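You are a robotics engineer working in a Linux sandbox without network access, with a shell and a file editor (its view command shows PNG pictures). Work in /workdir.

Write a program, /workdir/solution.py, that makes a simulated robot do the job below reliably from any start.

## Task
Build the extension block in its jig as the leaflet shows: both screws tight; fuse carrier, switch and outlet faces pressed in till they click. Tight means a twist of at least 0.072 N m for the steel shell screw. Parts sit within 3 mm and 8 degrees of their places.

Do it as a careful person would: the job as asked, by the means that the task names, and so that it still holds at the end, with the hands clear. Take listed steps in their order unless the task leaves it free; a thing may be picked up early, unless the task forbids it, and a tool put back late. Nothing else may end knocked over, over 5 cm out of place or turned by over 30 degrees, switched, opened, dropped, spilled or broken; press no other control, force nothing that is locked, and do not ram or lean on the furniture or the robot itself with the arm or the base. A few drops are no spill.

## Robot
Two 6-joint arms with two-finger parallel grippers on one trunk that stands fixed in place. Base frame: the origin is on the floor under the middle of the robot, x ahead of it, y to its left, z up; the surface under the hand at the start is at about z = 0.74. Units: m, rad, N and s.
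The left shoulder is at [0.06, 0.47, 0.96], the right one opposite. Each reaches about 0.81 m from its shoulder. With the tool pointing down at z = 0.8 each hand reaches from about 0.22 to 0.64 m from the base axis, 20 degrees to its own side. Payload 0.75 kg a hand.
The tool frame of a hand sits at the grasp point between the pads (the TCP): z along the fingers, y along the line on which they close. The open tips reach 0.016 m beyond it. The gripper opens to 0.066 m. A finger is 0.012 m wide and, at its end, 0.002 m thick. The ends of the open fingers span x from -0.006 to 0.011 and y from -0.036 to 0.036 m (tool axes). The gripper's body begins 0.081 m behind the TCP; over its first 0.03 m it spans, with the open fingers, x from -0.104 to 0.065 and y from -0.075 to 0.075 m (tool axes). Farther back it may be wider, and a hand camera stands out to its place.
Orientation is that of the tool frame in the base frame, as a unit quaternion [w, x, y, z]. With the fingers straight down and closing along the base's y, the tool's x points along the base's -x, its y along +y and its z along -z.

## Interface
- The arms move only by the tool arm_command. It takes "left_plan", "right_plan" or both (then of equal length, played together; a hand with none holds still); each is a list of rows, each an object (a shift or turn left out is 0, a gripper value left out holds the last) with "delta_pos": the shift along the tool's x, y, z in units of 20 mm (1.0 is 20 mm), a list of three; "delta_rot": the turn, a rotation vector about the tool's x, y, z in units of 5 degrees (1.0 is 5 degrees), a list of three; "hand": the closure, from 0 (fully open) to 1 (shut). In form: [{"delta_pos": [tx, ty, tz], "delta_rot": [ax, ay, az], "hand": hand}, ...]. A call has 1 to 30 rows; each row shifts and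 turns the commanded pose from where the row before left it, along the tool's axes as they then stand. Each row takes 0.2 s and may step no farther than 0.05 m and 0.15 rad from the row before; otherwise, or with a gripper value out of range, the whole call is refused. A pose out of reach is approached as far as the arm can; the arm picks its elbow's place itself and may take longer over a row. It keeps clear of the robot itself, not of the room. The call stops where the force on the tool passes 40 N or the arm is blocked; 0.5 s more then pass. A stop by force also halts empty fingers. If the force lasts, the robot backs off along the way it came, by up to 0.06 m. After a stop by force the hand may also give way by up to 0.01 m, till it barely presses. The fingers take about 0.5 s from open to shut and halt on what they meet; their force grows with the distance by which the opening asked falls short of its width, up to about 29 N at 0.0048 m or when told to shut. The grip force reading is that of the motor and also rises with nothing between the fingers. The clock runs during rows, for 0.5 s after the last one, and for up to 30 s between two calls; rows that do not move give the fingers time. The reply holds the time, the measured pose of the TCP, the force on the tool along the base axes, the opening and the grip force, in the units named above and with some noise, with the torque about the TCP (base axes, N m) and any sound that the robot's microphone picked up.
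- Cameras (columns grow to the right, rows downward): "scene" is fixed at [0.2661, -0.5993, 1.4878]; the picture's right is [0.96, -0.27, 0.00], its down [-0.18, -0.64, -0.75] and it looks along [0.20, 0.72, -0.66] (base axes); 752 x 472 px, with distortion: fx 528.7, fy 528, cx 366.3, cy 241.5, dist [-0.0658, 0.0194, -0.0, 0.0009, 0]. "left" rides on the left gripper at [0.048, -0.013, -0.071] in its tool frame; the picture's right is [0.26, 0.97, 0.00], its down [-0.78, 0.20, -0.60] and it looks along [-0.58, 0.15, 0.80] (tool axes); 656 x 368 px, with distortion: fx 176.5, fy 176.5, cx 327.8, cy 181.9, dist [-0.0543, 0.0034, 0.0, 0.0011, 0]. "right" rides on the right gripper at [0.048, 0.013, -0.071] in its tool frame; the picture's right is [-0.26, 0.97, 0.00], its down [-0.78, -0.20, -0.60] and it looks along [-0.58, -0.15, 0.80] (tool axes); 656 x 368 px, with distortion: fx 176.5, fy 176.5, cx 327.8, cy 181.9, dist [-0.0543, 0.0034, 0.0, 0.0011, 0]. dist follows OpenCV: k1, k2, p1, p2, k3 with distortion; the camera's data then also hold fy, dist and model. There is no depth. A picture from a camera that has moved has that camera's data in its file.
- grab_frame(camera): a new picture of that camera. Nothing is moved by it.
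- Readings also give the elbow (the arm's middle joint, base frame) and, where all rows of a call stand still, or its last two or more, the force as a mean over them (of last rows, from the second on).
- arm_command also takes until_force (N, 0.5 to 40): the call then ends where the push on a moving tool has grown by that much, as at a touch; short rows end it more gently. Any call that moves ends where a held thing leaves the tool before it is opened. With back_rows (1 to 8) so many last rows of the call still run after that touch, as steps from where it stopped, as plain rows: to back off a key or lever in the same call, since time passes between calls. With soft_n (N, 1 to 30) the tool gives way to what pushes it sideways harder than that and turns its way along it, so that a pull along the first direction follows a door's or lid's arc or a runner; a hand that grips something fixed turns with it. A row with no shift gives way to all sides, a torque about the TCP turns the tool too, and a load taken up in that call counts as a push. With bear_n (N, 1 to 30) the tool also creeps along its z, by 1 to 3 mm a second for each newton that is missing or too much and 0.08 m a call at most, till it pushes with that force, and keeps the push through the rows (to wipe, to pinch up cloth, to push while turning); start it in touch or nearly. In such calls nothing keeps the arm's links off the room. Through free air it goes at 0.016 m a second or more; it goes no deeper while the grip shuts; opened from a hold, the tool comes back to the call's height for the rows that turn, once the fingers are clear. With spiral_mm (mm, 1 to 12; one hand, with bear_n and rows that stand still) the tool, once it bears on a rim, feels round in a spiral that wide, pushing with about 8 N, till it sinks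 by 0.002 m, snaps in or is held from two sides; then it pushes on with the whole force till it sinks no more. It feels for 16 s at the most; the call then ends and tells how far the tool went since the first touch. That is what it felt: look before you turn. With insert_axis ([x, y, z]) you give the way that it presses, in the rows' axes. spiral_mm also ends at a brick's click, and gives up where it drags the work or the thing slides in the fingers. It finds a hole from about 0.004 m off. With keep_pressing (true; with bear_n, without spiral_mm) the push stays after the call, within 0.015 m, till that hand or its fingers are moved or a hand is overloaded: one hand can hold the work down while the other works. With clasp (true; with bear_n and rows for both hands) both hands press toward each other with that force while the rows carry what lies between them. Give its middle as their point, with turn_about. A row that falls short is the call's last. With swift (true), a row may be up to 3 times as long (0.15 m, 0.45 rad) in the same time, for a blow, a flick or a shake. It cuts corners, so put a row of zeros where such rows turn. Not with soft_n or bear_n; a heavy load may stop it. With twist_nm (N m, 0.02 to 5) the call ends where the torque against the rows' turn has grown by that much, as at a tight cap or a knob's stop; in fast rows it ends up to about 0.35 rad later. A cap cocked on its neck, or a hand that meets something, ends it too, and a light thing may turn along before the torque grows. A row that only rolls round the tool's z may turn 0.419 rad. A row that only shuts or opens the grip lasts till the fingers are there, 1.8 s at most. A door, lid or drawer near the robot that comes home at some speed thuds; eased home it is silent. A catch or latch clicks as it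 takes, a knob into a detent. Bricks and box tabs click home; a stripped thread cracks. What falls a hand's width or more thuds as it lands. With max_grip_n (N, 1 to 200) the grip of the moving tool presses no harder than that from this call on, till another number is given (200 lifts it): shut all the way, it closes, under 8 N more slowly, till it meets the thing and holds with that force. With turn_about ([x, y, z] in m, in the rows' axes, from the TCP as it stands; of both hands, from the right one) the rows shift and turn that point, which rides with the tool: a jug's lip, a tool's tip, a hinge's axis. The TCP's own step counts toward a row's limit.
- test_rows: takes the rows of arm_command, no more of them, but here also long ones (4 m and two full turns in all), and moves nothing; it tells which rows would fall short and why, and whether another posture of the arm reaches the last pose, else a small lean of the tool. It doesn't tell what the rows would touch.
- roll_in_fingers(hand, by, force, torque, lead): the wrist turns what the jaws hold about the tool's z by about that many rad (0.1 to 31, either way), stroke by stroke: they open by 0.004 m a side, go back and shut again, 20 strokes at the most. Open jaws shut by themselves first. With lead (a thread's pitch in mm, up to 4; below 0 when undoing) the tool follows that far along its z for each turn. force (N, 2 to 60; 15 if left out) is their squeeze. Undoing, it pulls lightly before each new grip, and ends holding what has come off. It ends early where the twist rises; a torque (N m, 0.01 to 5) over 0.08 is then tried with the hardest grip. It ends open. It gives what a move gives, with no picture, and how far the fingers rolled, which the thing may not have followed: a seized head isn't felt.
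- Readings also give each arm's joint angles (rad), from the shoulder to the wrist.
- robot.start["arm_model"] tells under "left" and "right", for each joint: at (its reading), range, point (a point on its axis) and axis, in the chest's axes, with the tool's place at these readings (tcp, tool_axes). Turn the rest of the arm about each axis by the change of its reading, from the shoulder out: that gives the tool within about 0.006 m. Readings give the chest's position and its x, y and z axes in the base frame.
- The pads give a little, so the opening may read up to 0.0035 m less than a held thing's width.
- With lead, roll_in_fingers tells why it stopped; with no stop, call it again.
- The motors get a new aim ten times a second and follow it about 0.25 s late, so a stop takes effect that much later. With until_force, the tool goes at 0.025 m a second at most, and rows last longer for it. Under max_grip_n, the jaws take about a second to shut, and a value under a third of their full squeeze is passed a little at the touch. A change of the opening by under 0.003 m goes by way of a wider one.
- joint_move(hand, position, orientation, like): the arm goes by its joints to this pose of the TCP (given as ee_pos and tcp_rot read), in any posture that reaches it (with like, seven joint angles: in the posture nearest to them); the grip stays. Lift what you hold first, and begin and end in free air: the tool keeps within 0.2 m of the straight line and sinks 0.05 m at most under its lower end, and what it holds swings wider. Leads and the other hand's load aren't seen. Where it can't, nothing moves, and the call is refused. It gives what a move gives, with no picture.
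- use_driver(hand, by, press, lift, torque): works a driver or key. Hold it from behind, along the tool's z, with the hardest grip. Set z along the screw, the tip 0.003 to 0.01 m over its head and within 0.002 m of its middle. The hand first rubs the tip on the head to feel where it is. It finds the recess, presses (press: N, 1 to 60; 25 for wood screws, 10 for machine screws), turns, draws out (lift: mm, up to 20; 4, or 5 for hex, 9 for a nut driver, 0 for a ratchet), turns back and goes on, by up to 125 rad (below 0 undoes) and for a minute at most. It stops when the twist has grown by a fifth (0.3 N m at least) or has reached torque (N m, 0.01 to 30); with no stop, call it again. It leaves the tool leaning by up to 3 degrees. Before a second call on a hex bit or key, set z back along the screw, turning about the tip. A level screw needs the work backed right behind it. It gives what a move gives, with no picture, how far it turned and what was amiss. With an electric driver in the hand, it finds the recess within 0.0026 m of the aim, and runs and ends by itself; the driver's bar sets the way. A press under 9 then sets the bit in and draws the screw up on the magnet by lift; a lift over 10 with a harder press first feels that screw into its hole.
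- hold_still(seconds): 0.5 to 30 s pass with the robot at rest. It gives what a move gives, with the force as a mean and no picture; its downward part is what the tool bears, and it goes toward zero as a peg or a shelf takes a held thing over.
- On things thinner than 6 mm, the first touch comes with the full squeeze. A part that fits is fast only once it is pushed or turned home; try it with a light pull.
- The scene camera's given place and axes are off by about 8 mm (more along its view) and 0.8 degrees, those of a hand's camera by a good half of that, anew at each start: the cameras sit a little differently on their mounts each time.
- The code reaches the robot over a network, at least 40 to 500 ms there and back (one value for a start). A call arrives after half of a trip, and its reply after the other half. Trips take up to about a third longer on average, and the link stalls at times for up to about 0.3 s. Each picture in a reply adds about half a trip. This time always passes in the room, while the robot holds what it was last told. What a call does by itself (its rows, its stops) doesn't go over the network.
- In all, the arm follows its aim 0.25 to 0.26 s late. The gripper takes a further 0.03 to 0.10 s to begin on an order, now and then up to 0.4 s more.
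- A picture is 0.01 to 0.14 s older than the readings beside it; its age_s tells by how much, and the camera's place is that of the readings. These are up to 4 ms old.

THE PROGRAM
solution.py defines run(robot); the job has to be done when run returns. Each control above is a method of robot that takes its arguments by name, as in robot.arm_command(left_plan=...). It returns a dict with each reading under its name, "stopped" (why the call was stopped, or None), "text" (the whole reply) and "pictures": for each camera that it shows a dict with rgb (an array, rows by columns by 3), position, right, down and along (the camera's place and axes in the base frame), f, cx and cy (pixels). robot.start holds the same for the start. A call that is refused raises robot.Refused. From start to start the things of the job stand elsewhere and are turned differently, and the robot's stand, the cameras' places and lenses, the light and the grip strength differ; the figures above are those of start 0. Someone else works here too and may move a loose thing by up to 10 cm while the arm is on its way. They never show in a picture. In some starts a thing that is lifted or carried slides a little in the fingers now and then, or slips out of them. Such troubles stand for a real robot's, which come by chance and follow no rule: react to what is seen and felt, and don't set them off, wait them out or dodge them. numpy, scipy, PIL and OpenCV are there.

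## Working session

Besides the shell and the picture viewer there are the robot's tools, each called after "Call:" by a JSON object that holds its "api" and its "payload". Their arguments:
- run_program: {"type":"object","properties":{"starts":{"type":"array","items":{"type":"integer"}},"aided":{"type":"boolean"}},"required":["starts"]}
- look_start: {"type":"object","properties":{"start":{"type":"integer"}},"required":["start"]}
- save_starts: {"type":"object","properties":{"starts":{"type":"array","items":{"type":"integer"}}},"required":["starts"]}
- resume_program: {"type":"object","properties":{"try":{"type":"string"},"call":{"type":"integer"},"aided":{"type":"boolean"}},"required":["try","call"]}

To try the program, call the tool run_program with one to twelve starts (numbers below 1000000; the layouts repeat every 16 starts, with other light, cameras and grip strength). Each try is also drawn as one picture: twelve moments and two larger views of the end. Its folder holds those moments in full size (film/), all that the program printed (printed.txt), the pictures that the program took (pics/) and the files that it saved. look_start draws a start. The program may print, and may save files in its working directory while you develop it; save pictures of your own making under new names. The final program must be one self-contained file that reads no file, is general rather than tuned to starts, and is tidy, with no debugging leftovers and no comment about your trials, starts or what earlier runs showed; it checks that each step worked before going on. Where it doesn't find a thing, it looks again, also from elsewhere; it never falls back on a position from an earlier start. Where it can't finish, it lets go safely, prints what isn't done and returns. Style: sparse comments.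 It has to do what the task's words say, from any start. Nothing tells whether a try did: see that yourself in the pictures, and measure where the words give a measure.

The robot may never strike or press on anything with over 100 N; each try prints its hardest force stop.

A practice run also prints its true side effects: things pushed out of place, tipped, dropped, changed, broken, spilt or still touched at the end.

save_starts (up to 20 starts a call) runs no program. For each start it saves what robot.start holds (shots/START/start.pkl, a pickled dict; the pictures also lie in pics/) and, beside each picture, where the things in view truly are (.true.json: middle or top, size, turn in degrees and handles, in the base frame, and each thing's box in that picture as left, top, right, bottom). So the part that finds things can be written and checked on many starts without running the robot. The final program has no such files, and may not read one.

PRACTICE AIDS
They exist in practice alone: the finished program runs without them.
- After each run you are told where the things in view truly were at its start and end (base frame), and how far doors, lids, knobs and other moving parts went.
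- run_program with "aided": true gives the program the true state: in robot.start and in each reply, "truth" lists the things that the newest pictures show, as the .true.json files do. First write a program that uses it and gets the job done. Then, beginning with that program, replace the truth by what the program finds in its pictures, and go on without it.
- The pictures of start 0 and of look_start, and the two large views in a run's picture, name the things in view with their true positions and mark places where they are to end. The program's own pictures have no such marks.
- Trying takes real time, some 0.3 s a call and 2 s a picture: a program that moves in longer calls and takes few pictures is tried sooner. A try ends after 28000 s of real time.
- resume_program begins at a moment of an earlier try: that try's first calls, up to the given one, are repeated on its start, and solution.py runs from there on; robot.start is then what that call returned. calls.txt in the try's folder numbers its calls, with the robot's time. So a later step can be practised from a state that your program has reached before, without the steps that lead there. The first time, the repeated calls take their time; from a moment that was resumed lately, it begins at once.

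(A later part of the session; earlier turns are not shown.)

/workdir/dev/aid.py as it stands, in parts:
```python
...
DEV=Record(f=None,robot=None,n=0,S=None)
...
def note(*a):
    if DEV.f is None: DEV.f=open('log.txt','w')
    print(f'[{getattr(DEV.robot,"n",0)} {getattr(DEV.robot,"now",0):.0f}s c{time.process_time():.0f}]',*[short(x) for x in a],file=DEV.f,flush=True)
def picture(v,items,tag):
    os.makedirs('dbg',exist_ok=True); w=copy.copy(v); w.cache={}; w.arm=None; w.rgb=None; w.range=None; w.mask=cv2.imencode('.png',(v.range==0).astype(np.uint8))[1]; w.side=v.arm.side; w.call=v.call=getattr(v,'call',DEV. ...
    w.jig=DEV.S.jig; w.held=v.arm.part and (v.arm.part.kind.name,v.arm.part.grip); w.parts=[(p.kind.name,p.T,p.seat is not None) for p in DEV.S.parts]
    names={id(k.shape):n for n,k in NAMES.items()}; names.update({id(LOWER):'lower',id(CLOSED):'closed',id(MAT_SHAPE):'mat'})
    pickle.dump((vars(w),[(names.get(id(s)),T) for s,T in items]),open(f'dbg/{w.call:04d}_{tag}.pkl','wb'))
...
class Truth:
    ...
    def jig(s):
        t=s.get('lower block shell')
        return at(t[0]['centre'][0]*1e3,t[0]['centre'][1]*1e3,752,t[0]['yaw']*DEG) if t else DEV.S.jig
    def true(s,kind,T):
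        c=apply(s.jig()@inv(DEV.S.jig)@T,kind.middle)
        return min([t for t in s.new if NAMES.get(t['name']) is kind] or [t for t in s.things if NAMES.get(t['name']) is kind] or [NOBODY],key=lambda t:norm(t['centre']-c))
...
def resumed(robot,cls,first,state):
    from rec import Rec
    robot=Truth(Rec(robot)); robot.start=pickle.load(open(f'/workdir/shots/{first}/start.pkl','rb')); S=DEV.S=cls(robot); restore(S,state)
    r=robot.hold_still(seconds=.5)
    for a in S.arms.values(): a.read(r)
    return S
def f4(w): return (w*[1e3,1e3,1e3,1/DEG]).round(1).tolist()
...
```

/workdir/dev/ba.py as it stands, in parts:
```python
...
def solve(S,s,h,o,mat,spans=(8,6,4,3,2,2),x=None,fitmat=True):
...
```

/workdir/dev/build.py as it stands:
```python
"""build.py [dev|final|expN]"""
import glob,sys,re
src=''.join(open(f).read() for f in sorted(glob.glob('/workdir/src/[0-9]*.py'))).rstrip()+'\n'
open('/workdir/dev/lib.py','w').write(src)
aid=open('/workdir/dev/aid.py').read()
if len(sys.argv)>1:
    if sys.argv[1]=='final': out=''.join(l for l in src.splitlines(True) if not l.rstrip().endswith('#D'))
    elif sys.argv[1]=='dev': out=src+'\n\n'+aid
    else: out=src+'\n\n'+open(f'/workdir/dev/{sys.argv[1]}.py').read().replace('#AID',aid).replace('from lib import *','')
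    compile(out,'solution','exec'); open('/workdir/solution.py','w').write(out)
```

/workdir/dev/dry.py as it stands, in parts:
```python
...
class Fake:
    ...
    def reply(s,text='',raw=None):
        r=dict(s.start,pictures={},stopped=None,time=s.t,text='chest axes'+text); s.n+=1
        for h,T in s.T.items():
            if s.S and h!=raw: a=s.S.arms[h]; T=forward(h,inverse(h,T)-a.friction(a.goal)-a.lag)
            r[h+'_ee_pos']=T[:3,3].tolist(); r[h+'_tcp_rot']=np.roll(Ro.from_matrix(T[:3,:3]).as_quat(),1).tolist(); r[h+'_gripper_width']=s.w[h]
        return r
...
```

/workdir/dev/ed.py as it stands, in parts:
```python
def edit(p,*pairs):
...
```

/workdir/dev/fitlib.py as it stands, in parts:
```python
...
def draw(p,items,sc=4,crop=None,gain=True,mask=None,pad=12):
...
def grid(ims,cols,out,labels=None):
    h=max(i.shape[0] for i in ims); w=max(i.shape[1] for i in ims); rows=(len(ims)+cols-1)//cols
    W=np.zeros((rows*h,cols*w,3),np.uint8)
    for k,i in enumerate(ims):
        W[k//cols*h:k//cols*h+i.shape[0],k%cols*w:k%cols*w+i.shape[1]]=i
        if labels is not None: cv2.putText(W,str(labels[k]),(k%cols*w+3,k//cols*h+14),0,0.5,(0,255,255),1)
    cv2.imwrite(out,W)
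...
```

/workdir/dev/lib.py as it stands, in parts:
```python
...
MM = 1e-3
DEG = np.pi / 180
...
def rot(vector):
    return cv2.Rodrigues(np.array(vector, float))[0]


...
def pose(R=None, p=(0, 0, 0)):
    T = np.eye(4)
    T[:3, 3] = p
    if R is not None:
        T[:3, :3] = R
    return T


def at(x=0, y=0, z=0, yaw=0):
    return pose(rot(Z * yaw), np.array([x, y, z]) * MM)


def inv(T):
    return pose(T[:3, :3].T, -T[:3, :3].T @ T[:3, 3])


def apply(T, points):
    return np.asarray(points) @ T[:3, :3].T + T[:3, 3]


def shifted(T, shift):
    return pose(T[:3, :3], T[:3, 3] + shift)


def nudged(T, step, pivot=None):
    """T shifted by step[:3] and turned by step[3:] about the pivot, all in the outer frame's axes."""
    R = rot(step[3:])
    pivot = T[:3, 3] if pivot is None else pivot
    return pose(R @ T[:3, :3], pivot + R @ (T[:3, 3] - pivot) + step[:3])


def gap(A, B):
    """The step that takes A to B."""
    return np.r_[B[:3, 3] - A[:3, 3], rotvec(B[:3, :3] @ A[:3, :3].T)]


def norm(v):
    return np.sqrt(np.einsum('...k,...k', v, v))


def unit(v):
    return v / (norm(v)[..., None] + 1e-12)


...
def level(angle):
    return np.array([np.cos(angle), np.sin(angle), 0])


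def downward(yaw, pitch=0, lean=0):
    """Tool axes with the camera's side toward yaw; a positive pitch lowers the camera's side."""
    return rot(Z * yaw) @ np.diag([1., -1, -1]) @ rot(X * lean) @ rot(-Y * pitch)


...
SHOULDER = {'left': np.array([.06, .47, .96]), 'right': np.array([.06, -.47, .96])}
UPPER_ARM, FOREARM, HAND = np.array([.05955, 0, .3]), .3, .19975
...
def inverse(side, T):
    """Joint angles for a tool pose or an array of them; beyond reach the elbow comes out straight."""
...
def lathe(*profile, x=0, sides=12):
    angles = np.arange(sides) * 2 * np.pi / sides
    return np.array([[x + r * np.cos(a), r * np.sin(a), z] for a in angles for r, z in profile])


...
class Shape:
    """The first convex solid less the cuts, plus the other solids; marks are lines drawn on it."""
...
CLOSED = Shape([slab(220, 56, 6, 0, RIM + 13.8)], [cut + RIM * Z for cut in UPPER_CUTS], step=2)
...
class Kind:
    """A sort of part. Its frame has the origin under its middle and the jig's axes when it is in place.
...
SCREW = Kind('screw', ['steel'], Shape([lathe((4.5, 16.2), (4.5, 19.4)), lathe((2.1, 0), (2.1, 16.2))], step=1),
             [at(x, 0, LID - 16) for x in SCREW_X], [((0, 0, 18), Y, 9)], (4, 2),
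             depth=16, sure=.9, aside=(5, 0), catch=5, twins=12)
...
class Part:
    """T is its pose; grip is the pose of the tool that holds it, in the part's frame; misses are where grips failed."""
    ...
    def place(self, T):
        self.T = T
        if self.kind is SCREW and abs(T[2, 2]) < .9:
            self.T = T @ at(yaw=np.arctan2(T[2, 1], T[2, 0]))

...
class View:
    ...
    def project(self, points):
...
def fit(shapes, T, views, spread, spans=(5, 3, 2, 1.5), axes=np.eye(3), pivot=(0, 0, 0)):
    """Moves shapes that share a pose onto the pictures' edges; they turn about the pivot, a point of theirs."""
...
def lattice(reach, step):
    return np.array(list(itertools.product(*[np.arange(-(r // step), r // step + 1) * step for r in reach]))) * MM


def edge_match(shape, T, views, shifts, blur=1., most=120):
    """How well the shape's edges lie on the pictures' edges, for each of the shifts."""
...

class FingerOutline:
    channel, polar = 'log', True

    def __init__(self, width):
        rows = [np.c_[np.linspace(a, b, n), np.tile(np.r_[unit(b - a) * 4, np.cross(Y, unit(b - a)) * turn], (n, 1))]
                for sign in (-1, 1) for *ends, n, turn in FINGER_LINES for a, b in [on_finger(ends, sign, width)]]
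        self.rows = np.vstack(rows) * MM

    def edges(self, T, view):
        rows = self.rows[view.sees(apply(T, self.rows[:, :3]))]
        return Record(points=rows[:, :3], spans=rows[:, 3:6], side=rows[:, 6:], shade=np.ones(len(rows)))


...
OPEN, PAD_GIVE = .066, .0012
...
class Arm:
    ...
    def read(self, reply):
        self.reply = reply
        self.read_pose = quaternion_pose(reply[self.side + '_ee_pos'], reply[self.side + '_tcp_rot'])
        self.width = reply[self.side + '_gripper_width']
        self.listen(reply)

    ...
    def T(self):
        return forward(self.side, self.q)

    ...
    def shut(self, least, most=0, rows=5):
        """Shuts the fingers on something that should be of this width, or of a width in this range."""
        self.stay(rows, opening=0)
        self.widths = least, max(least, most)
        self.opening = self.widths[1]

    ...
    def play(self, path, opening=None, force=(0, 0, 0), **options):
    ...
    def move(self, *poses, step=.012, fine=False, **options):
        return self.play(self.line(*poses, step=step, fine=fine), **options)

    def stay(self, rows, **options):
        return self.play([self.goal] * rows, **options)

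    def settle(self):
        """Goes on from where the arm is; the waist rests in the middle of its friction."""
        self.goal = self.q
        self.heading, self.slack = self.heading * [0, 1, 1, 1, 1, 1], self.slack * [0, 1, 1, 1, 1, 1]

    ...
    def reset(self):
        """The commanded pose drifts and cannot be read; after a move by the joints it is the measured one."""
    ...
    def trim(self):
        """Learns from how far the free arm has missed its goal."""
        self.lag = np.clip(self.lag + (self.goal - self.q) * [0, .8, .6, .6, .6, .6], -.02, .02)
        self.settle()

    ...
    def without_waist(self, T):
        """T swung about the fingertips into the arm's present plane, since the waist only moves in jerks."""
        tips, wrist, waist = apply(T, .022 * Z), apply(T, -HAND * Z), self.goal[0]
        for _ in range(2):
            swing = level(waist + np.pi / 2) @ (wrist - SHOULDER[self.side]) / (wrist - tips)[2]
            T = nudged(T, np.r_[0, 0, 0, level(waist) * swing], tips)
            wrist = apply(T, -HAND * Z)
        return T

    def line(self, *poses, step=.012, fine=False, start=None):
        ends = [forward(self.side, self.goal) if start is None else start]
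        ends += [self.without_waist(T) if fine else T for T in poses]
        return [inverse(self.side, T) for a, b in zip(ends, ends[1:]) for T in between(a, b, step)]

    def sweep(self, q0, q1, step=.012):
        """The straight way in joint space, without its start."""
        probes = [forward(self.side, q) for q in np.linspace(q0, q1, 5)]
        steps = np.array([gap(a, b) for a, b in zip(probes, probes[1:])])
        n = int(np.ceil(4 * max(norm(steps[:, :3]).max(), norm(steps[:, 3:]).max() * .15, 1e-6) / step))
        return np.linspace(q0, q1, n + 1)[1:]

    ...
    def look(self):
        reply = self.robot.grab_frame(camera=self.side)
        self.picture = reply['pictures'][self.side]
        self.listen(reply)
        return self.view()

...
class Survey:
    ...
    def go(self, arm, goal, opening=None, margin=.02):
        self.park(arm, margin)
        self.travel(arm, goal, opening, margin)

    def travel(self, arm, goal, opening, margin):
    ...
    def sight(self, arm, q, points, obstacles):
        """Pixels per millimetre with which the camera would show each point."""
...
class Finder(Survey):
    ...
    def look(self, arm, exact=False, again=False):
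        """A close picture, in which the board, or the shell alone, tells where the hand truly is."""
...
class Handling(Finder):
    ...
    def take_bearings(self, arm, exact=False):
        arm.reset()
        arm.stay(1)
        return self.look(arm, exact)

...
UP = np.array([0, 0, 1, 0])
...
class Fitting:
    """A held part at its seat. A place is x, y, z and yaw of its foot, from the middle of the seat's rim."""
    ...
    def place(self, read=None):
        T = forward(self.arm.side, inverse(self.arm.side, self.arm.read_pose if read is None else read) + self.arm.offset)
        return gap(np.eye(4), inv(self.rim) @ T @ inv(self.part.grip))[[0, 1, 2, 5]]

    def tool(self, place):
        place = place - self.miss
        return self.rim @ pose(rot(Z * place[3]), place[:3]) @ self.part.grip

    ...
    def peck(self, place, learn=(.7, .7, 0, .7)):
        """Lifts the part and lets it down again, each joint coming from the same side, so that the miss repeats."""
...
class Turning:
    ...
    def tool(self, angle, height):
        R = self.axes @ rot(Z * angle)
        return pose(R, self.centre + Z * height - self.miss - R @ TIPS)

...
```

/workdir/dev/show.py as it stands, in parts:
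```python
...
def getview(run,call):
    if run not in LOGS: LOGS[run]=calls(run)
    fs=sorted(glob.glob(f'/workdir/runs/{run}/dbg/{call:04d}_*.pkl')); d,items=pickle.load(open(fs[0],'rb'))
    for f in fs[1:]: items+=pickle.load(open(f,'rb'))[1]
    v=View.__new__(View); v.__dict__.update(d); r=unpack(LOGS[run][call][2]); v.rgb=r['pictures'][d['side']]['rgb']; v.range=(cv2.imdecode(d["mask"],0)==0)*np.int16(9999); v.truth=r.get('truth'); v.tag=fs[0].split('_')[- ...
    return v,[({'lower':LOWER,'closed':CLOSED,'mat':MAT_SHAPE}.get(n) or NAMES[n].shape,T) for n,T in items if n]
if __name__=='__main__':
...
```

Call:
{"api": "resume_program", "payload": {"try": "021_start23", "call": 610, "aided": true}}

```text
start 23: the program ran to its end; ended at 1415 s after 32 calls; force stops 0; side effects: block upper is still touched; block driver is still touched; picture: runs/023_start23/film.png
truly, at the start (base frame, m): grey cord sleeve middle [0.616, -0.078, 0.762], turned -133.0 degrees; upper block shell middle [0.396, -0.011, 0.759], turned -124.0 degrees; brass contact strip middle [0.59, 0.2, 0.761], turned -90.0 degrees; brass contact strip middle [0.55, 0.2, 0.761], turned -90.0 degrees; blue fuse carrier middle [0.484, -0.251, 0.767], turned -168.0 degrees; black mains switch middle [0.413, -0.149, 0.768], turned -116.0 degrees; steel shell screw middle [0.354, -0.221, 0.75], turned 153.0 degrees; steel shell screw middle [0.474, -0.167, 0.762], turned -99.0 degrees; pink outlet face middle [0.469, 0.232, 0.758], turned 57.0 degrees; pink outlet face middle [0.636, 0.272, 0.752], turned -74.0 degrees; pink outlet face middle [0.618, 0.089, 0.758], turned -119.0 degrees; cross screwdriver middle [0.444, -0.242, 0.858], turned 92.0 degrees;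 extension block work board middle [0.505, -0.005, 0.775], turned -90.0 degrees; cross screwdriver middle [0.574, -0.339, 0.858], turned 92.0 degrees; lower block shell middle [0.55, -0.005, 0.765], turned -90.0 degrees; white socket module middle [0.45, -0.37, 0.765], turned -90.0 degrees
truly, at the end (base frame, m): grey cord sleeve middle [0.415, -0.111, 0.765], turned -90.0 degrees; upper block shell middle [0.415, -0.005, 0.775], turned -90.0 degrees; brass contact strip middle [0.406, 0.033, 0.764], turned 90.0 degrees; brass contact strip middle [0.424, 0.033, 0.764], turned 90.0 degrees; black mains switch middle [0.415, -0.061, 0.771], turned -90.0 degrees; steel shell screw middle [0.415, -0.084, 0.781], turned 18.0 degrees; steel shell screw middle [0.415, 0.095, 0.776], turned 137.0 degrees; pink outlet face middle [0.348, 0.231, 0.758], turned 57.0 degrees; pink outlet face middle [0.299, 0.158, 0.758], turned 91.0 degrees; cross screwdriver middle [0.422, 0.095, 0.895], turned 78.0 degrees; lower block shell middle [0.415, -0.005, 0.765], turned -90.0 degrees; extension block work board middle [0.37, -0.005, 0.775], turned -89.0 degrees; panda eye middle [0.478, 0.355, 0.761], turned -90.0 degrees; pink panda nose middle [0.478, 0.41, 0.761], turned -90.0 degrees; black panda ear middle [0.424, 0.435, 0.763], turned -90.0 degrees; white panda face middle [0.555, 0.4, 0.76], turned -90.0 degrees
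ndles': [[0.574, -0.342, 0.915]]}]
[7 1377s c1]    look 0.63 257 [-0.6  0.2 -0.2  3.7 -0.4  3. ]
[8 1377s c1]    look 0.64 256 [-0.2  0.  -0.1  0.3 -0.4 -0.3]
[11 1383s c1]    look 0.56 282 [-0.1  0.  -0.3 -1.3 -0.4  0.5]
[12 1385s c1] at [ 0.246  0.062 -0.261 -2.     0.275 -6.97 ]
[13 1385s c1] around 65.8 [{'name': 'cross screwdriver', 'centre': [0.309, -0.242, 0.858], 'size': [0.204, 0.034, 0.031], 'yaw': 46.0, 'tilt': 89, 'foot_top_z': [0.755, 0.961], 'handles': [[0.308, -0.243, 0.915]]}, {'name': 'cross screwdriver', 'centre': [0.574, -0.339, 0.858], 'size': [0.204, 0.034, 0.031], 'yaw': 92.0, 'tilt': 88, 'foot_top_z': [0.756, 0.961], 'handles': [[0.574, -0.342, 0.915]]}]
[14 1387s c1] shut [-0.016  0.238 -0.082  0.474  3.586 -7.899]
[15 1387s c1] shut 30.3 [{'name': 'cross screwdriver', 'centre': [0.311, -0.242, 0.858], 'size': [0.204, 0.034, 0.031], 'yaw': 102.0, 'tilt': 89, 'foot_top_z': [0.756, 0.961], 'handles': [[0.311, -0.244, 0.915]]}, {'name': 'cross screwdriver', 'centre': [0.574, -0.339, 0.858], 'size': [0.204, 0.034, 0.031], 'yaw': 92.0, 'tilt': 88, 'foot_top_z': [0.756, 0.961], 'handles': [[0.574, -0.342, 0.915]]}]
[17 1391s c1] lifted 30.3 [{'name': 'cross screwdriver', 'centre': [0.31, -0.242, 0.931], 'size': [0.204, 0.034, 0.031], 'yaw': 108.0, 'tilt': 89, 'foot_top_z': [0.829, 1.034], 'handles': [[0.31, -0.244, 0.988]]}, {'name': 'cross screwdriver', 'centre': [0.574, -0.339, 0.858], 'size': [0.204, 0.034, 0.031], 'yaw': 92.0, 'tilt': 88, 'foot_top_z': [0.756, 0.961], 'handles': [[0.574, -0.342, 0.915]]}]
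[21 1399s c1]    look 0.68 130 [ 0.1 -1.9  0.9 -0.2 -0.1 -0.7]
[23 1401s c1]    look 0.68 129 [ 0.3 -0.4  0.7  1.7 -0.3 -0.1]
[23 1401s c1] at [ 0.809 -0.238 -1.224  2.577 -3.556  4.406]
[24 1401s c1] over 30.2 [{'name': 'cross screwdriver', 'centre': [0.415, 0.098, 0.896], 'size': [0.204, 0.034, 0.031], 'yaw': 84.0, 'tilt': 88, 'foot_top_z': [0.794, 0.999], 'handles': [[0.415, 0.096, 0.953]]}]
[28 1410s c2]    look 0.45 183 [ 0.2 -0.2  1.2 -2.5 17.  -0.6]
[29 1410s c2] side 66.0 [{'name': 'cross screwdriver', 'centre': [0.416, 0.099, 0.896], 'size': [0.204, 0.034, 0.031], 'yaw': 82.0, 'tilt': 88, 'foot_top_z': [0.794, 0.999], 'handles': [[0.415, 0.097, 0.953]]}]
[31 1413s c2]    look 0.44 153 [-2.6  1.9  0.1 -4.7  1.1 -0.9]
[32 1413s c2] side 65.3 [{'name': 'cross screwdriver', 'centre': [0.422, 0.095, 0.895], 'size': [0.204, 0.034, 0.031], 'yaw': 77.0, 'tilt': 88, 'foot_top_z': [0.792, 0.997], 'handles': [[0.422, 0.093, 0.951]]}]
```

```bash
cd /workdir/dev; ls ../runs/023_start23/dbg; python3 show.py -f -p 023_start23 6 15 17 24 29 32
```

```text
0006_raw.pkl
0007_look.pkl
0008_look.pkl
0011_look.pkl
0013_around.pkl
0015_shut.pkl
0017_lifted.pkl
0021_look.pkl
0023_look.pkl
0024_over.pkl
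0028_look.pkl
0029_side.pkl
0031_look.pkl
0032_side.pkl
```

View /workdir/v/a.png

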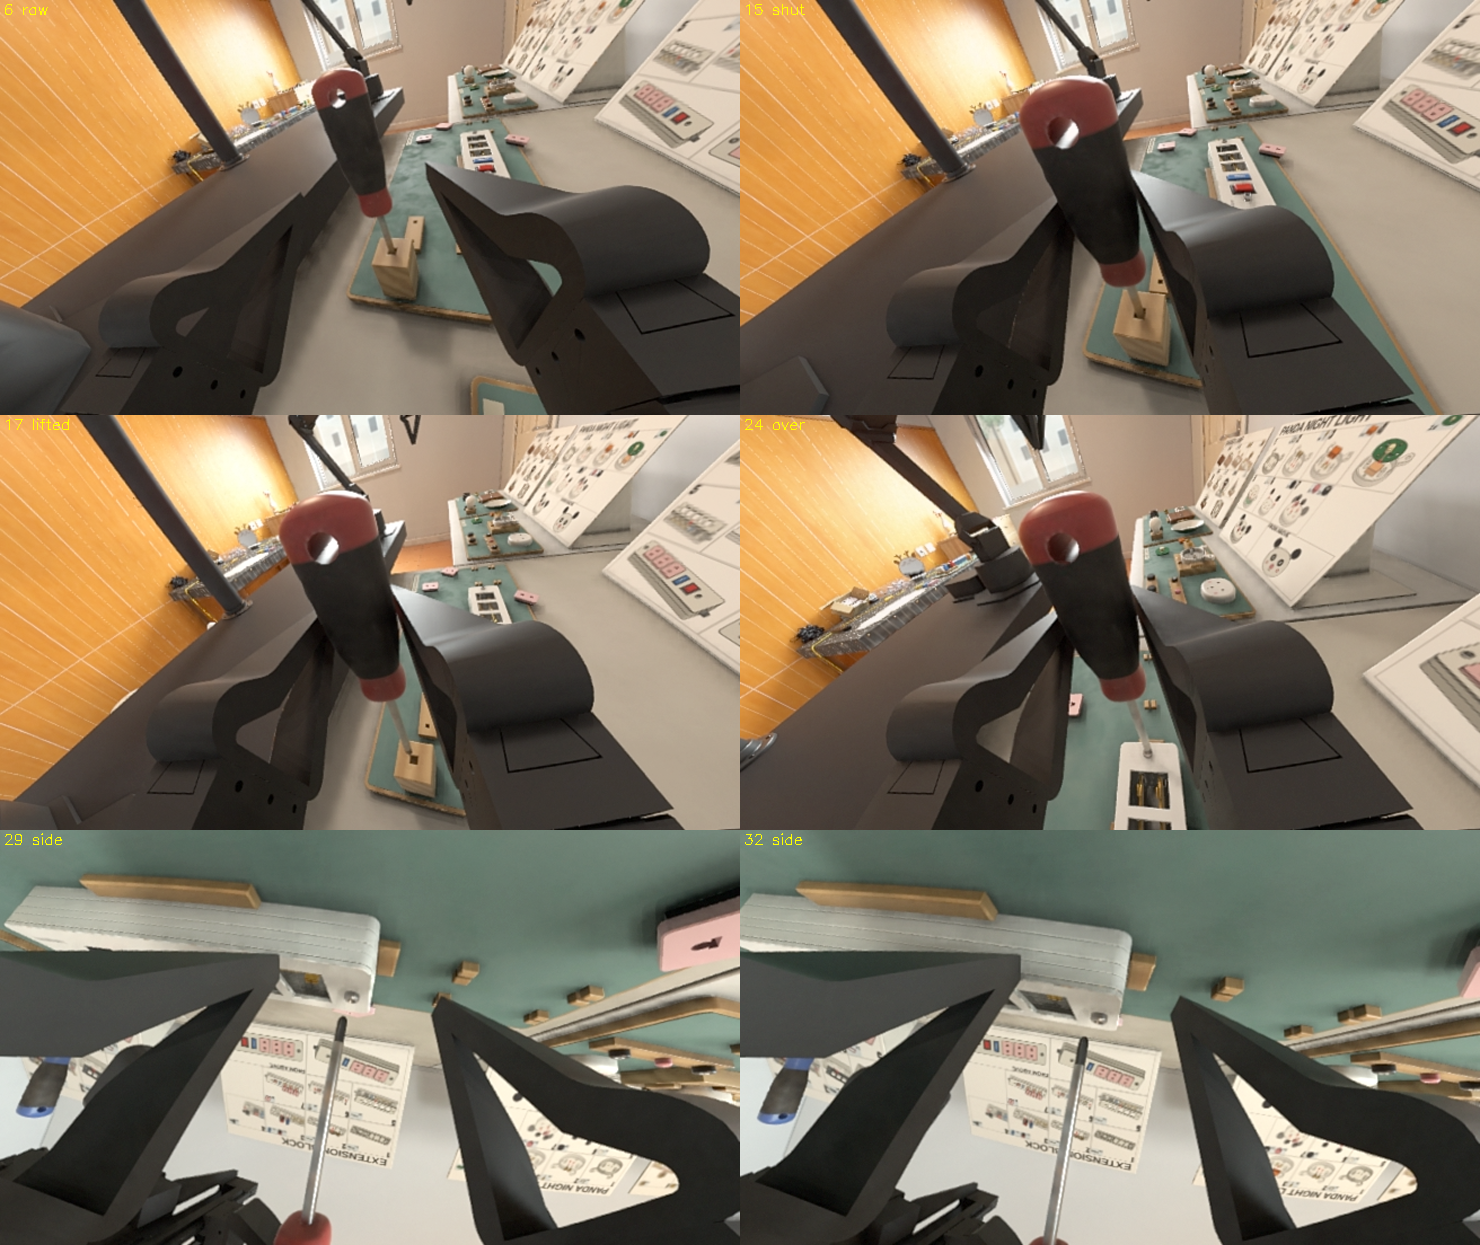

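```bash
cd /workdir/dev; cat > z1.py <<'E'
from show import *
ims=[]
for c,(u,v) in (15,(355,280)),(17,(360,290)),(24,(358,290)),(29,(308,160)),(32,(312,178)),(6,(345,215)):
    w,_=getview('023_start23',c); ims.append(cv2.resize(w.rgb[v-35:v+35,u-35:u+35],None,fx=6,fy=6,interpolation=cv2.INTER_CUBIC))
cv2.imwrite('/workdir/v/a.png',np.vstack([np.hstack(ims[:3]),np.hstack(ims[3:])])[...,::-1])
E
python3 z1.py; sed -n 1,40p dbg.py
```

```text
import os; os.environ.setdefault('OMP_NUM_THREADS','1')
from lib import *
import pickle, json, glob, time, sys
np.set_printoptions(precision=3,suppress=True,linewidth=200)
def shot(s): return pickle.load(open(f'/workdir/shots/{s}/start.pkl','rb'))
def draw(v,items,size=400,crop=None,pad=14,flip=True,mask=False):
    pts=[]
    for M,T in items:
        e=M.edges(T,v)
        if len(e.points): pts.append((v.project(apply(T,e.points-e.spans*.22)),v.project(apply(T,e.points+e.spans*.22))))
    h,w=v.rgb.shape[:2]
    if crop is None:
        if pts: a=np.vstack([q[0] for q in pts]); crop=[int(max(0,a[:,0].min()-pad)),int(max(0,a[:,1].min()-pad)),int(min(w,a[:,0].max()+pad)),int(min(h,a[:,1].max()+pad))]
        else: crop=[0,0,w,h]
    im=v.rgb[...,::-1].copy()
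    if mask: im[cv2.morphologyEx((v.range==0).astype(np.uint8),cv2.MORPH_GRADIENT,np.ones((2,2),np.uint8))>0]=(255,0,255)
    im=im[crop[1]:crop[3],crop[0]:crop[2]]; sc=size/max(im.shape[:2])
    im=(255*np.clip(im/np.percentile(im,99.7),0,1)**0.8).astype(np.uint8)
    im=cv2.resize(im,None,fx=sc,fy=sc,interpolation=cv2.INTER_CUBIC)
    for k,(A,B) in enumerate(pts):
        for a,b in zip(A,B):
            f=lambda u:tuple((((u-crop[:2]+.5)*sc-.5)*16).round().astype(int).tolist())
            cv2.line(im,f(a),f(b),[(0,0,255),(0,255,0),(255,128,0),(0,255,255),(255,0,255)][k%5],1,cv2.LINE_AA,4)
    return im[::-1,::-1].copy() if flip else im
def grid(ims,cols,out='/workdir/v/a.png',labels=None):
    h=max(i.shape[0] for i in ims); w=max(i.shape[1] for i in ims); rows=(len(ims)+cols-1)//cols
    W=np.zeros((rows*h,cols*w,3),np.uint8)
    for k,i in enumerate(ims):
        W[k//cols*h:k//cols*h+i.shape[0],k%cols*w:k%cols*w+i.shape[1]]=i
        if labels is not None: cv2.putText(W,str(labels[k]),(k%cols*w+3,k//cols*h+14),0,0.5,(0,255,255),1)
    cv2.imwrite(out,W)
```

View /workdir/v/a.png

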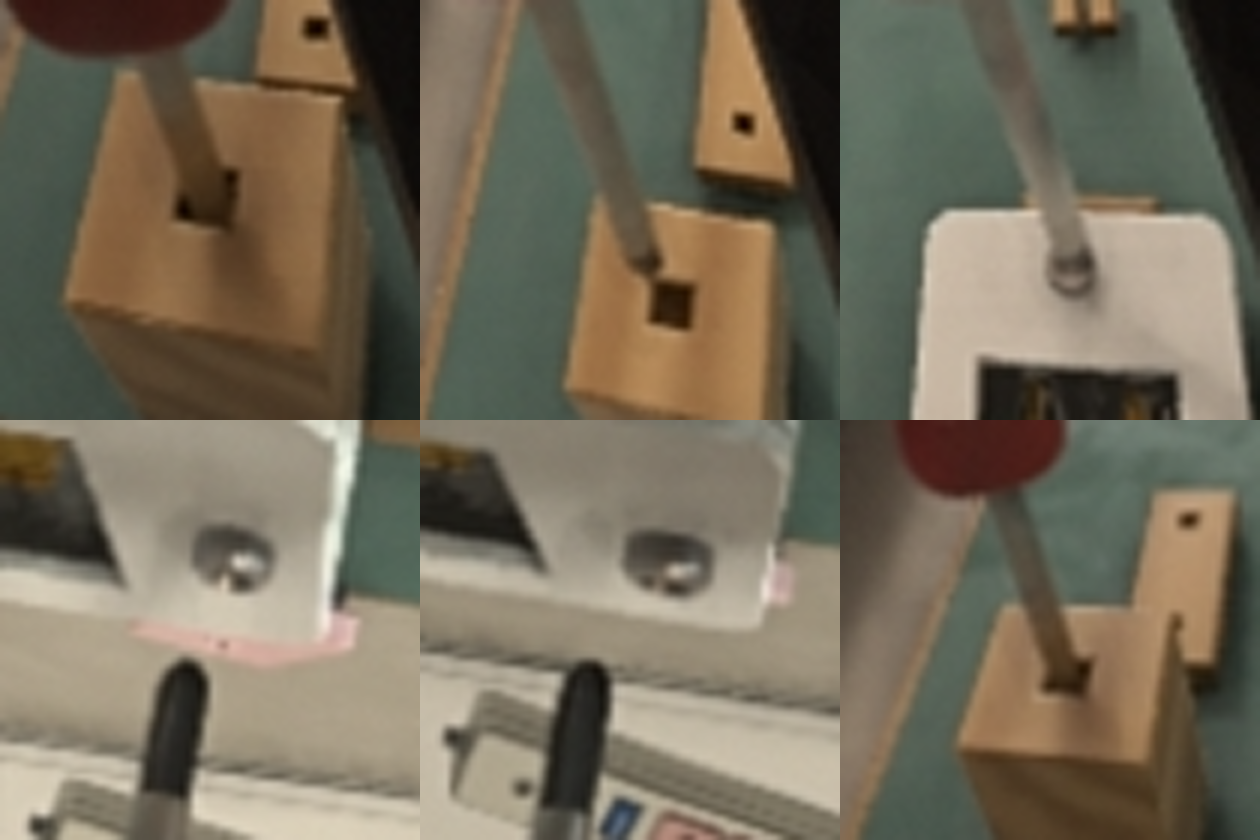

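```bash
cd /workdir/dev; cat > z2.py <<'E'
from show import *
class Dark(Shape):
    def __init__(self, solids):
        super().__init__(solids, step=1, channel='log', polar=True)
    def edges(self, T, view):
        edges = super().edges(T, view)
        edges.shade[:] = 1
        return Record(**{name: values[edges.outer] for name, values in vars(edges).items()})
BIT=Dark([lathe((.8,0),(2.4,2.5),(3,8),(3,14),sides=16)])
HEAD=Dark([lathe((4.5,0),(4.5,1.8),(3,3.2),sides=16)])
SHAFT=Shape([lathe((.8,0),(2.4,2.5),(3,8),(3,75),sides=16)],step=2)
own,_=getview('023_start23',24); side,_=getview('023_start23',29); side2,_=getview('023_start23',32); up,_=getview('023_start23',17)
J=own.jig; H=J@at(-100,0,30); ims=[]
for v in own,side,side2:
    sh=lattice((4,4,0),.5); T=shifted(H,sh[edge_match(HEAD,H,[v],sh,.8).argmax()]); f=fit([HEAD],T,[v],(1,1,1,.01,.01,.01),(2,1.5)); print('head',gap(H,f.T)[:3]*1e3,f.score)
    shape=SHAFT if v is own else BIT
    D=own.tool@inv(pose(downward(0,-90*DEG),[0,0,.15]))
    sh=lattice((10,10,0) if v is own else (0,12,5),1); m=edge_match(shape,D,[v],sh,1.); g=fit([shape],shifted(D,sh[m.argmax()]),[v],(2,2,1,1,1,.01),(3,2,1.5)); print('tip',gap(H,D)[:3]*1e3,gap(H,g.T)[:3]*1e3,g.T[:3,2],g.score,m.max())
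    c=v.project(H[:3,3]+.008*Z).astype(int)
    ims.append(draw(v,[(HEAD,f.T),(shape,g.T),(CLOSED,J)],size=480,crop=[c[0]-40,c[1]-40,c[0]+40,c[1]+40],flip=False,mask=True))
grid(ims,3)
E
python3 z2.py
```

```text
head [-0.333 -0.908  0.314] 0.7326733464493471
tip [ 1.748  1.664 13.158] [ 2.904 -5.459 13.125] [-0.002 -0.002  1.   ] 0.4048745410370973 0.37877890749333765
head [ 0.799 -1.942  0.149] 0.6965170994872171
tip [ 1.748  1.664 13.158] [ 1.903 -4.389 13.664] [-0.005 -0.003  1.   ] 0.7871593337453653 0.8524451144836414
head [ 1.656 -0.482  0.198] 0.656296806127516
tip [ 1.748  1.664 13.158] [ 1.525 -5.56  13.094] [-0.004  0.007  1.   ] 0.752339112205149 0.821703765942517
```

View /workdir/v/a.png

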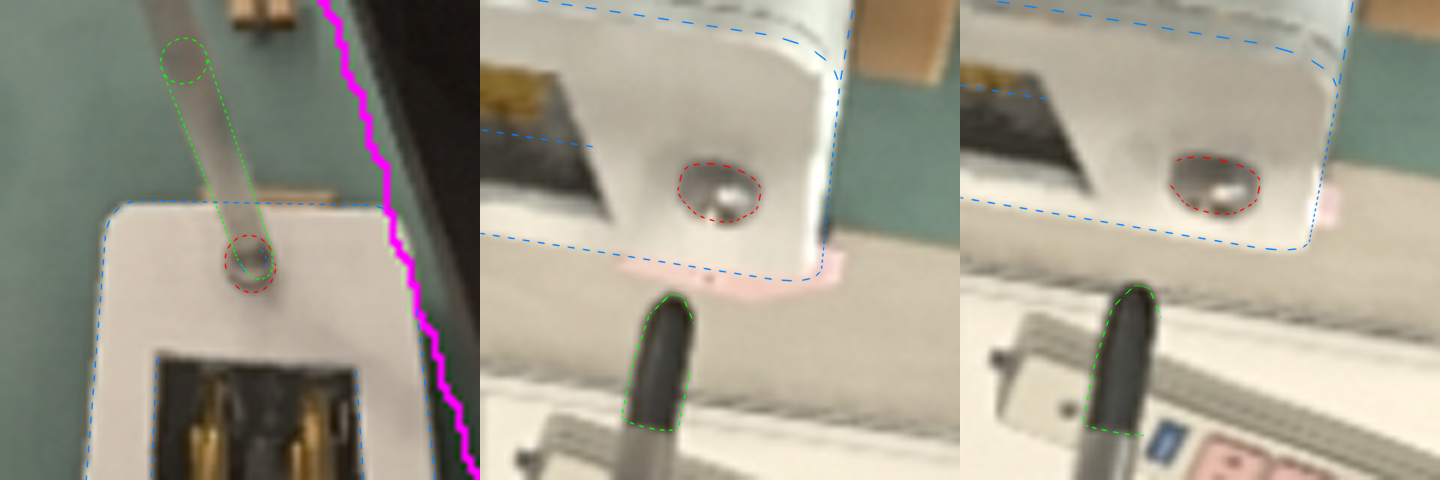

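```bash
cd /workdir/dev; PYTHONPATH=. python3 - <<'E'
from ed import edit
edit('20_vision.py',('class FingerOutline:','''class Dark(Shape):
    """A shape that is darker than what lies behind it; only its outline counts."""

    def __init__(self, solid):
        super().__init__([solid], step=1, channel='log', polar=True)

    def edges(self, T, view):
        edges = super().edges(T, view)
        edges.shade[:] = 1
        return Record(**{name: values[edges.outer] for name, values in vars(edges).items()})


class FingerOutline:'''))
edit('40_arm.py',(("        tips, wrist, waist = apply(T, .022 * Z)","    def line("),'''        flat, across = T[2, 2] > -.3, level(self.goal[0] + np.pi / 2)
        pivot, axis = (T[:3, 3], Z) if flat else (apply(T, .022 * Z), level(self.goal[0]))
        for _ in range(2):
            wrist = apply(T, -HAND * Z)
            swing = across @ (SHOULDER[self.side] - wrist) / (across @ np.cross(axis, wrist - pivot))
            T = nudged(T, np.r_[0, 0, 0, axis * swing], pivot)
        return T

'''))
E
cat > ../src/87_driver.py <<'E'
# ---------------------------------------------------------------- the last turn, with the screwdriver

BIT = Dark(lathe((.8, 0), (2.4, 2.5), (3, 8), (3, 14), sides=16))
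HEAD = Dark(lathe((4.5, -3.2), (4.5, -1.4), (3, 0), sides=16))
DRIVER = Kind('screwdriver', [], Shape([lathe((3, 0), (17, 150), (17, 204))], step=50), [at(237, -107, 4)], [], [],
              depth=0, sure=0, aside=(0, 0))
SIDE_GRIP, HANDLE_WIDTHS = pose(downward(0, -90 * DEG), .15 * Z), (.03, .034)


class Driving(Screwing):
    """The right hand holds the driver from the side, since only so it reaches both screws; the left one watches."""

    def swung(self, point, swing):
        """The upright driver's pose at a point, with the hand swung out of the arm's plane."""
        x, y, _ = point - SHOULDER['right']
        return pose(rot(Z * (np.arctan2(y, x) + swing)), point)

    def take_driver(self):
        arm = self.arms['right']
        driver = Part(DRIVER, self.swung((self.jig @ DRIVER.seats[0])[:3, 3], 68 * DEG))
        T = driver.T @ SIDE_GRIP
        self.go(arm, inverse(arm.side, T @ at(z=-60)), OPEN, .015)
        self.take_bearings(arm)
        for back, step in (25, .006), (0, .005):
            arm.trim()
            arm.move(T @ at(z=-back), step=step)
        arm.settle()
        arm.shut(*HANDLE_WIDTHS)
        note('driver', arm.width * 1e3, (gap(T, arm.T) * 1e3).round(1))  #D
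        driver.grip, arm.part = SIDE_GRIP, driver
        arm.move(shifted(arm.T, .08 * Z), step=.006)

    def bring_driver(self, T):
        arm = self.arms['right']
        arm.play(arm.sweep(arm.goal, inverse(arm.side, shifted(T, .045 * Z) @ arm.part.grip), .02))
        arm.reset()
        arm.move(shifted(T, .02 * Z) @ arm.part.grip, step=.005)
        self.look(arm)
        arm.trim()
        arm.move(shifted(T, .008 * Z) @ arm.part.grip, step=.003)

    def watch_posts(self, head):
        x, y, _ = SHOULDER['left'] - head
        return [pose(downward(yaw, 42 * DEG), head + .052 * level(yaw) + .04 * Z)
                for yaw in np.arctan2(y, x) + np.linspace(-22, 38, 7) * DEG]

    def sight_bit(self, head, guess):
        """The line of sight on which the left camera sees the bit's tip, set right by the screw's head."""
        view, fits = self.look(self.arms['left']), []
        across = unit(np.cross(Z, head - view.T[:3, 3]))
        for shape, point, reach in (HEAD, head, (4, 0, 3)), (BIT, guess, (14, 0, 6)):
            steps = lattice(reach, .7)
            shifts, T = steps[:, :1] * across + steps * Z, pose(p=point)
            T = shifted(T, shifts[np.argmax(edge_match(shape, T, [view], shifts, .9) - (norm(steps) / .06) ** 2)])
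            fits.append(fit([shape], T, [view], (.01, 1, 1, .5, .5, .01), (2, 1.5), np.c_[np.cross(across, Z), across, Z]))
        note('  bit', [(f.score, ((f.T[:3, 3] - head) * 1e3).round(1)) for f in fits])  #D
        picture(view, [(HEAD, fits[0].T), (BIT, fits[1].T)], 'bit')  #D
        return Record(point=fits[1].T[:3, 3] + head - fits[0].T[:3, 3], ray=unit(fits[1].T[:3, 3] - view.T[:3, 3]),
                      score=min(found.score for found in fits))

    def find_bit(self, head):
        """Looks at the tip from two sides and takes note of how the driver sits in the hand."""
        arm, eye = self.arms['right'], self.arms['left']
        posts = sorted(self.watch_posts(head), key=lambda T: norm(gap(eye.T, T)[3:]))
        tip, sights = (arm.T @ inv(arm.part.grip))[:3, 3], []
        for way in posts[:1], posts[1:]:
            eye.move(*way, step=.008)
            sights.append(self.sight_bit(head, sights[0].point if sights else tip))
        planes = [np.eye(3) - np.outer(sight.ray, sight.ray) for sight in sights]
        tip = np.linalg.solve(sum(planes), sum(plane @ sight.point for plane, sight in zip(planes, sights)))
        local = apply(inv(arm.T), tip)
        note(' tip', ((tip - head) * 1e3).round(1), 'local', (local * 1e3).round(1), 'miss', norm(planes[0] @ (tip - sights[0].point)) * 1e3)  #D
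        arm.part.grip = inv(pose(rot(np.cross(X, -unit(local))) @ SIDE_GRIP[:3, :3].T, local))


E
cat > exp32.py <<'E'
from lib import *
#AID
def run(robot):
    S=resumed(robot,Driving,7,'/workdir/runs/021_start23/state/610.pkl'); robot=DEV.robot
    R,L=S.arms['right'],S.arms['left']
    screw=[p for p in S.parts if p.seat is SCREW.seats[0]][0]
    head=apply(S.jig@screw.seat,.0192*Z)
    S.take_driver()
    T=S.swung(head,40*DEG); S.bring_driver(T)
    S.travel(L,inverse('left',S.watch_posts(head)[0]@at(z=-70)),OPEN,.02); L.reset()
    S.find_bit(head)
    F=Fitting(R,T)
    def say(tag): note(tag,f4(F.place()),'yaw',robot.true(SCREW,screw.T)['yaw'],R.reply['right_ft_force'],R.reply['right_torque'],R.width*1e3)
    for h in .007,.005,.004: F.peck(UP*h,learn=(.75,.75,.4,0))
    S.find_bit(head)
    for x,y in (0,0),(0,0),(2,0),(-2,0),(0,2),(0,-2),(1,0),(-1,0),(0,1),(0,-1):
        F.peck(np.array([x,y,-5,0])*MM,learn=(.3,.3,0,0)); say('p')
    F.peck(UP*.004,learn=(.75,.75,.4,0)); S.find_bit(head); F.peck(UP*.002,learn=(.75,.75,.4,0))
    F.peck(-UP*.004,learn=0); say('down'); S.sight_bit(head,head)
    R.stay(3,force=-4*Z); say('pressed'); S.sight_bit(head,head)
    start=R.T@inv(R.part.grip)
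    for a in np.arange(3,34,3):
        R.move(shifted(start,-.002*Z)@at(yaw=-a*DEG)@R.part.grip,force=-4*Z); say(f'turn {a}')
    S.sight_bit(head,head); picture(R.look(),[],'own')
    print(open('log.txt').read()[-100:])
E
sed -i "s/id(MAT_SHAPE):'mat'})/id(MAT_SHAPE):'mat',id(HEAD):'head',id(BIT):'bit'})/" aid.py; sed -i "s/'mat':MAT_SHAPE}/'mat':MAT_SHAPE,'head':HEAD,'bit':BIT}/" show.py
python3 build.py exp32; python3 -c "import lib"
```

```text
(no output)
```

Call:
{"api": "resume_program", "payload": {"try": "021_start23", "call": 610, "aided": true}}

```text
start 23: the program ran to its end; ended at 1480 s after 62 calls; force stops 0; side effects: block driver is still touched; picture: runs/024_start23/film.png
truly, at the start (base frame, m): grey cord sleeve middle [0.616, -0.078, 0.762], turned -133.0 degrees; upper block shell middle [0.396, -0.011, 0.759], turned -124.0 degrees; brass contact strip middle [0.59, 0.2, 0.761], turned -90.0 degrees; brass contact strip middle [0.55, 0.2, 0.761], turned -90.0 degrees; blue fuse carrier middle [0.484, -0.251, 0.767], turned -168.0 degrees; black mains switch middle [0.413, -0.149, 0.768], turned -116.0 degrees; steel shell screw middle [0.354, -0.221, 0.75], turned 153.0 degrees; steel shell screw middle [0.474, -0.167, 0.762], turned -99.0 degrees; pink outlet face middle [0.469, 0.232, 0.758], turned 57.0 degrees; pink outlet face middle [0.636, 0.272, 0.752], turned -74.0 degrees; pink outlet face middle [0.618, 0.089, 0.758], turned -119.0 degrees; cross screwdriver middle [0.444, -0.242, 0.858], turned 92.0 degrees; extension block work board middle [0.505, -0.005, 0.775], turned -90.0 degrees; cross screwdriver middle [0.574, -0.339, 0.858], turned 92.0 degrees; lower block shell middle [0.55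, -0.005, 0.765], turned -90.0 degrees; white socket module middle [0.45, -0.37, 0.765], turned -90.0 degrees
truly, at the end (base frame, m): grey cord sleeve middle [0.415, -0.11, 0.765], turned -90.0 degrees; upper block shell middle [0.415, -0.004, 0.775], turned -90.0 degrees; brass contact strip middle [0.406, 0.034, 0.764], turned 90.0 degrees; brass contact strip middle [0.424, 0.034, 0.764], turned 90.0 degrees; blue fuse carrier middle [0.415, -0.032, 0.77], turned 90.0 degrees; black mains switch middle [0.415, -0.06, 0.771], turned -90.0 degrees; steel shell screw middle [0.415, -0.083, 0.781], turned 18.0 degrees; steel shell screw middle [0.415, 0.096, 0.776], turned 137.0 degrees; pink outlet face middle [0.299, 0.158, 0.758], turned 91.0 degrees; pink outlet face middle [0.492, 0.088, 0.757], turned -118.0 degrees; cross screwdriver middle [0.419, 0.095, 0.884], turned 15.0 degrees; lower block shell middle [0.415, -0.004, 0.765], turned -90.0 degrees; extension block work board middle [0.37, -0.005, 0.775], turned -89.0 degrees; panda eye middle [0.478, 0.355, 0.761], turned -90.0 degrees; white panda face middle [0.555, 0.4, 0.76], turned -90.0 degrees; black panda ear middle [0.424, 0.495, 0.763], turned -90.0 degrees
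  0.1  0. ]
[61 1479s c2]   bit [(0.66, array([ 0.,  0., -0.])), (0.58, array([-0.9, -1.1, -0.6]))]
```

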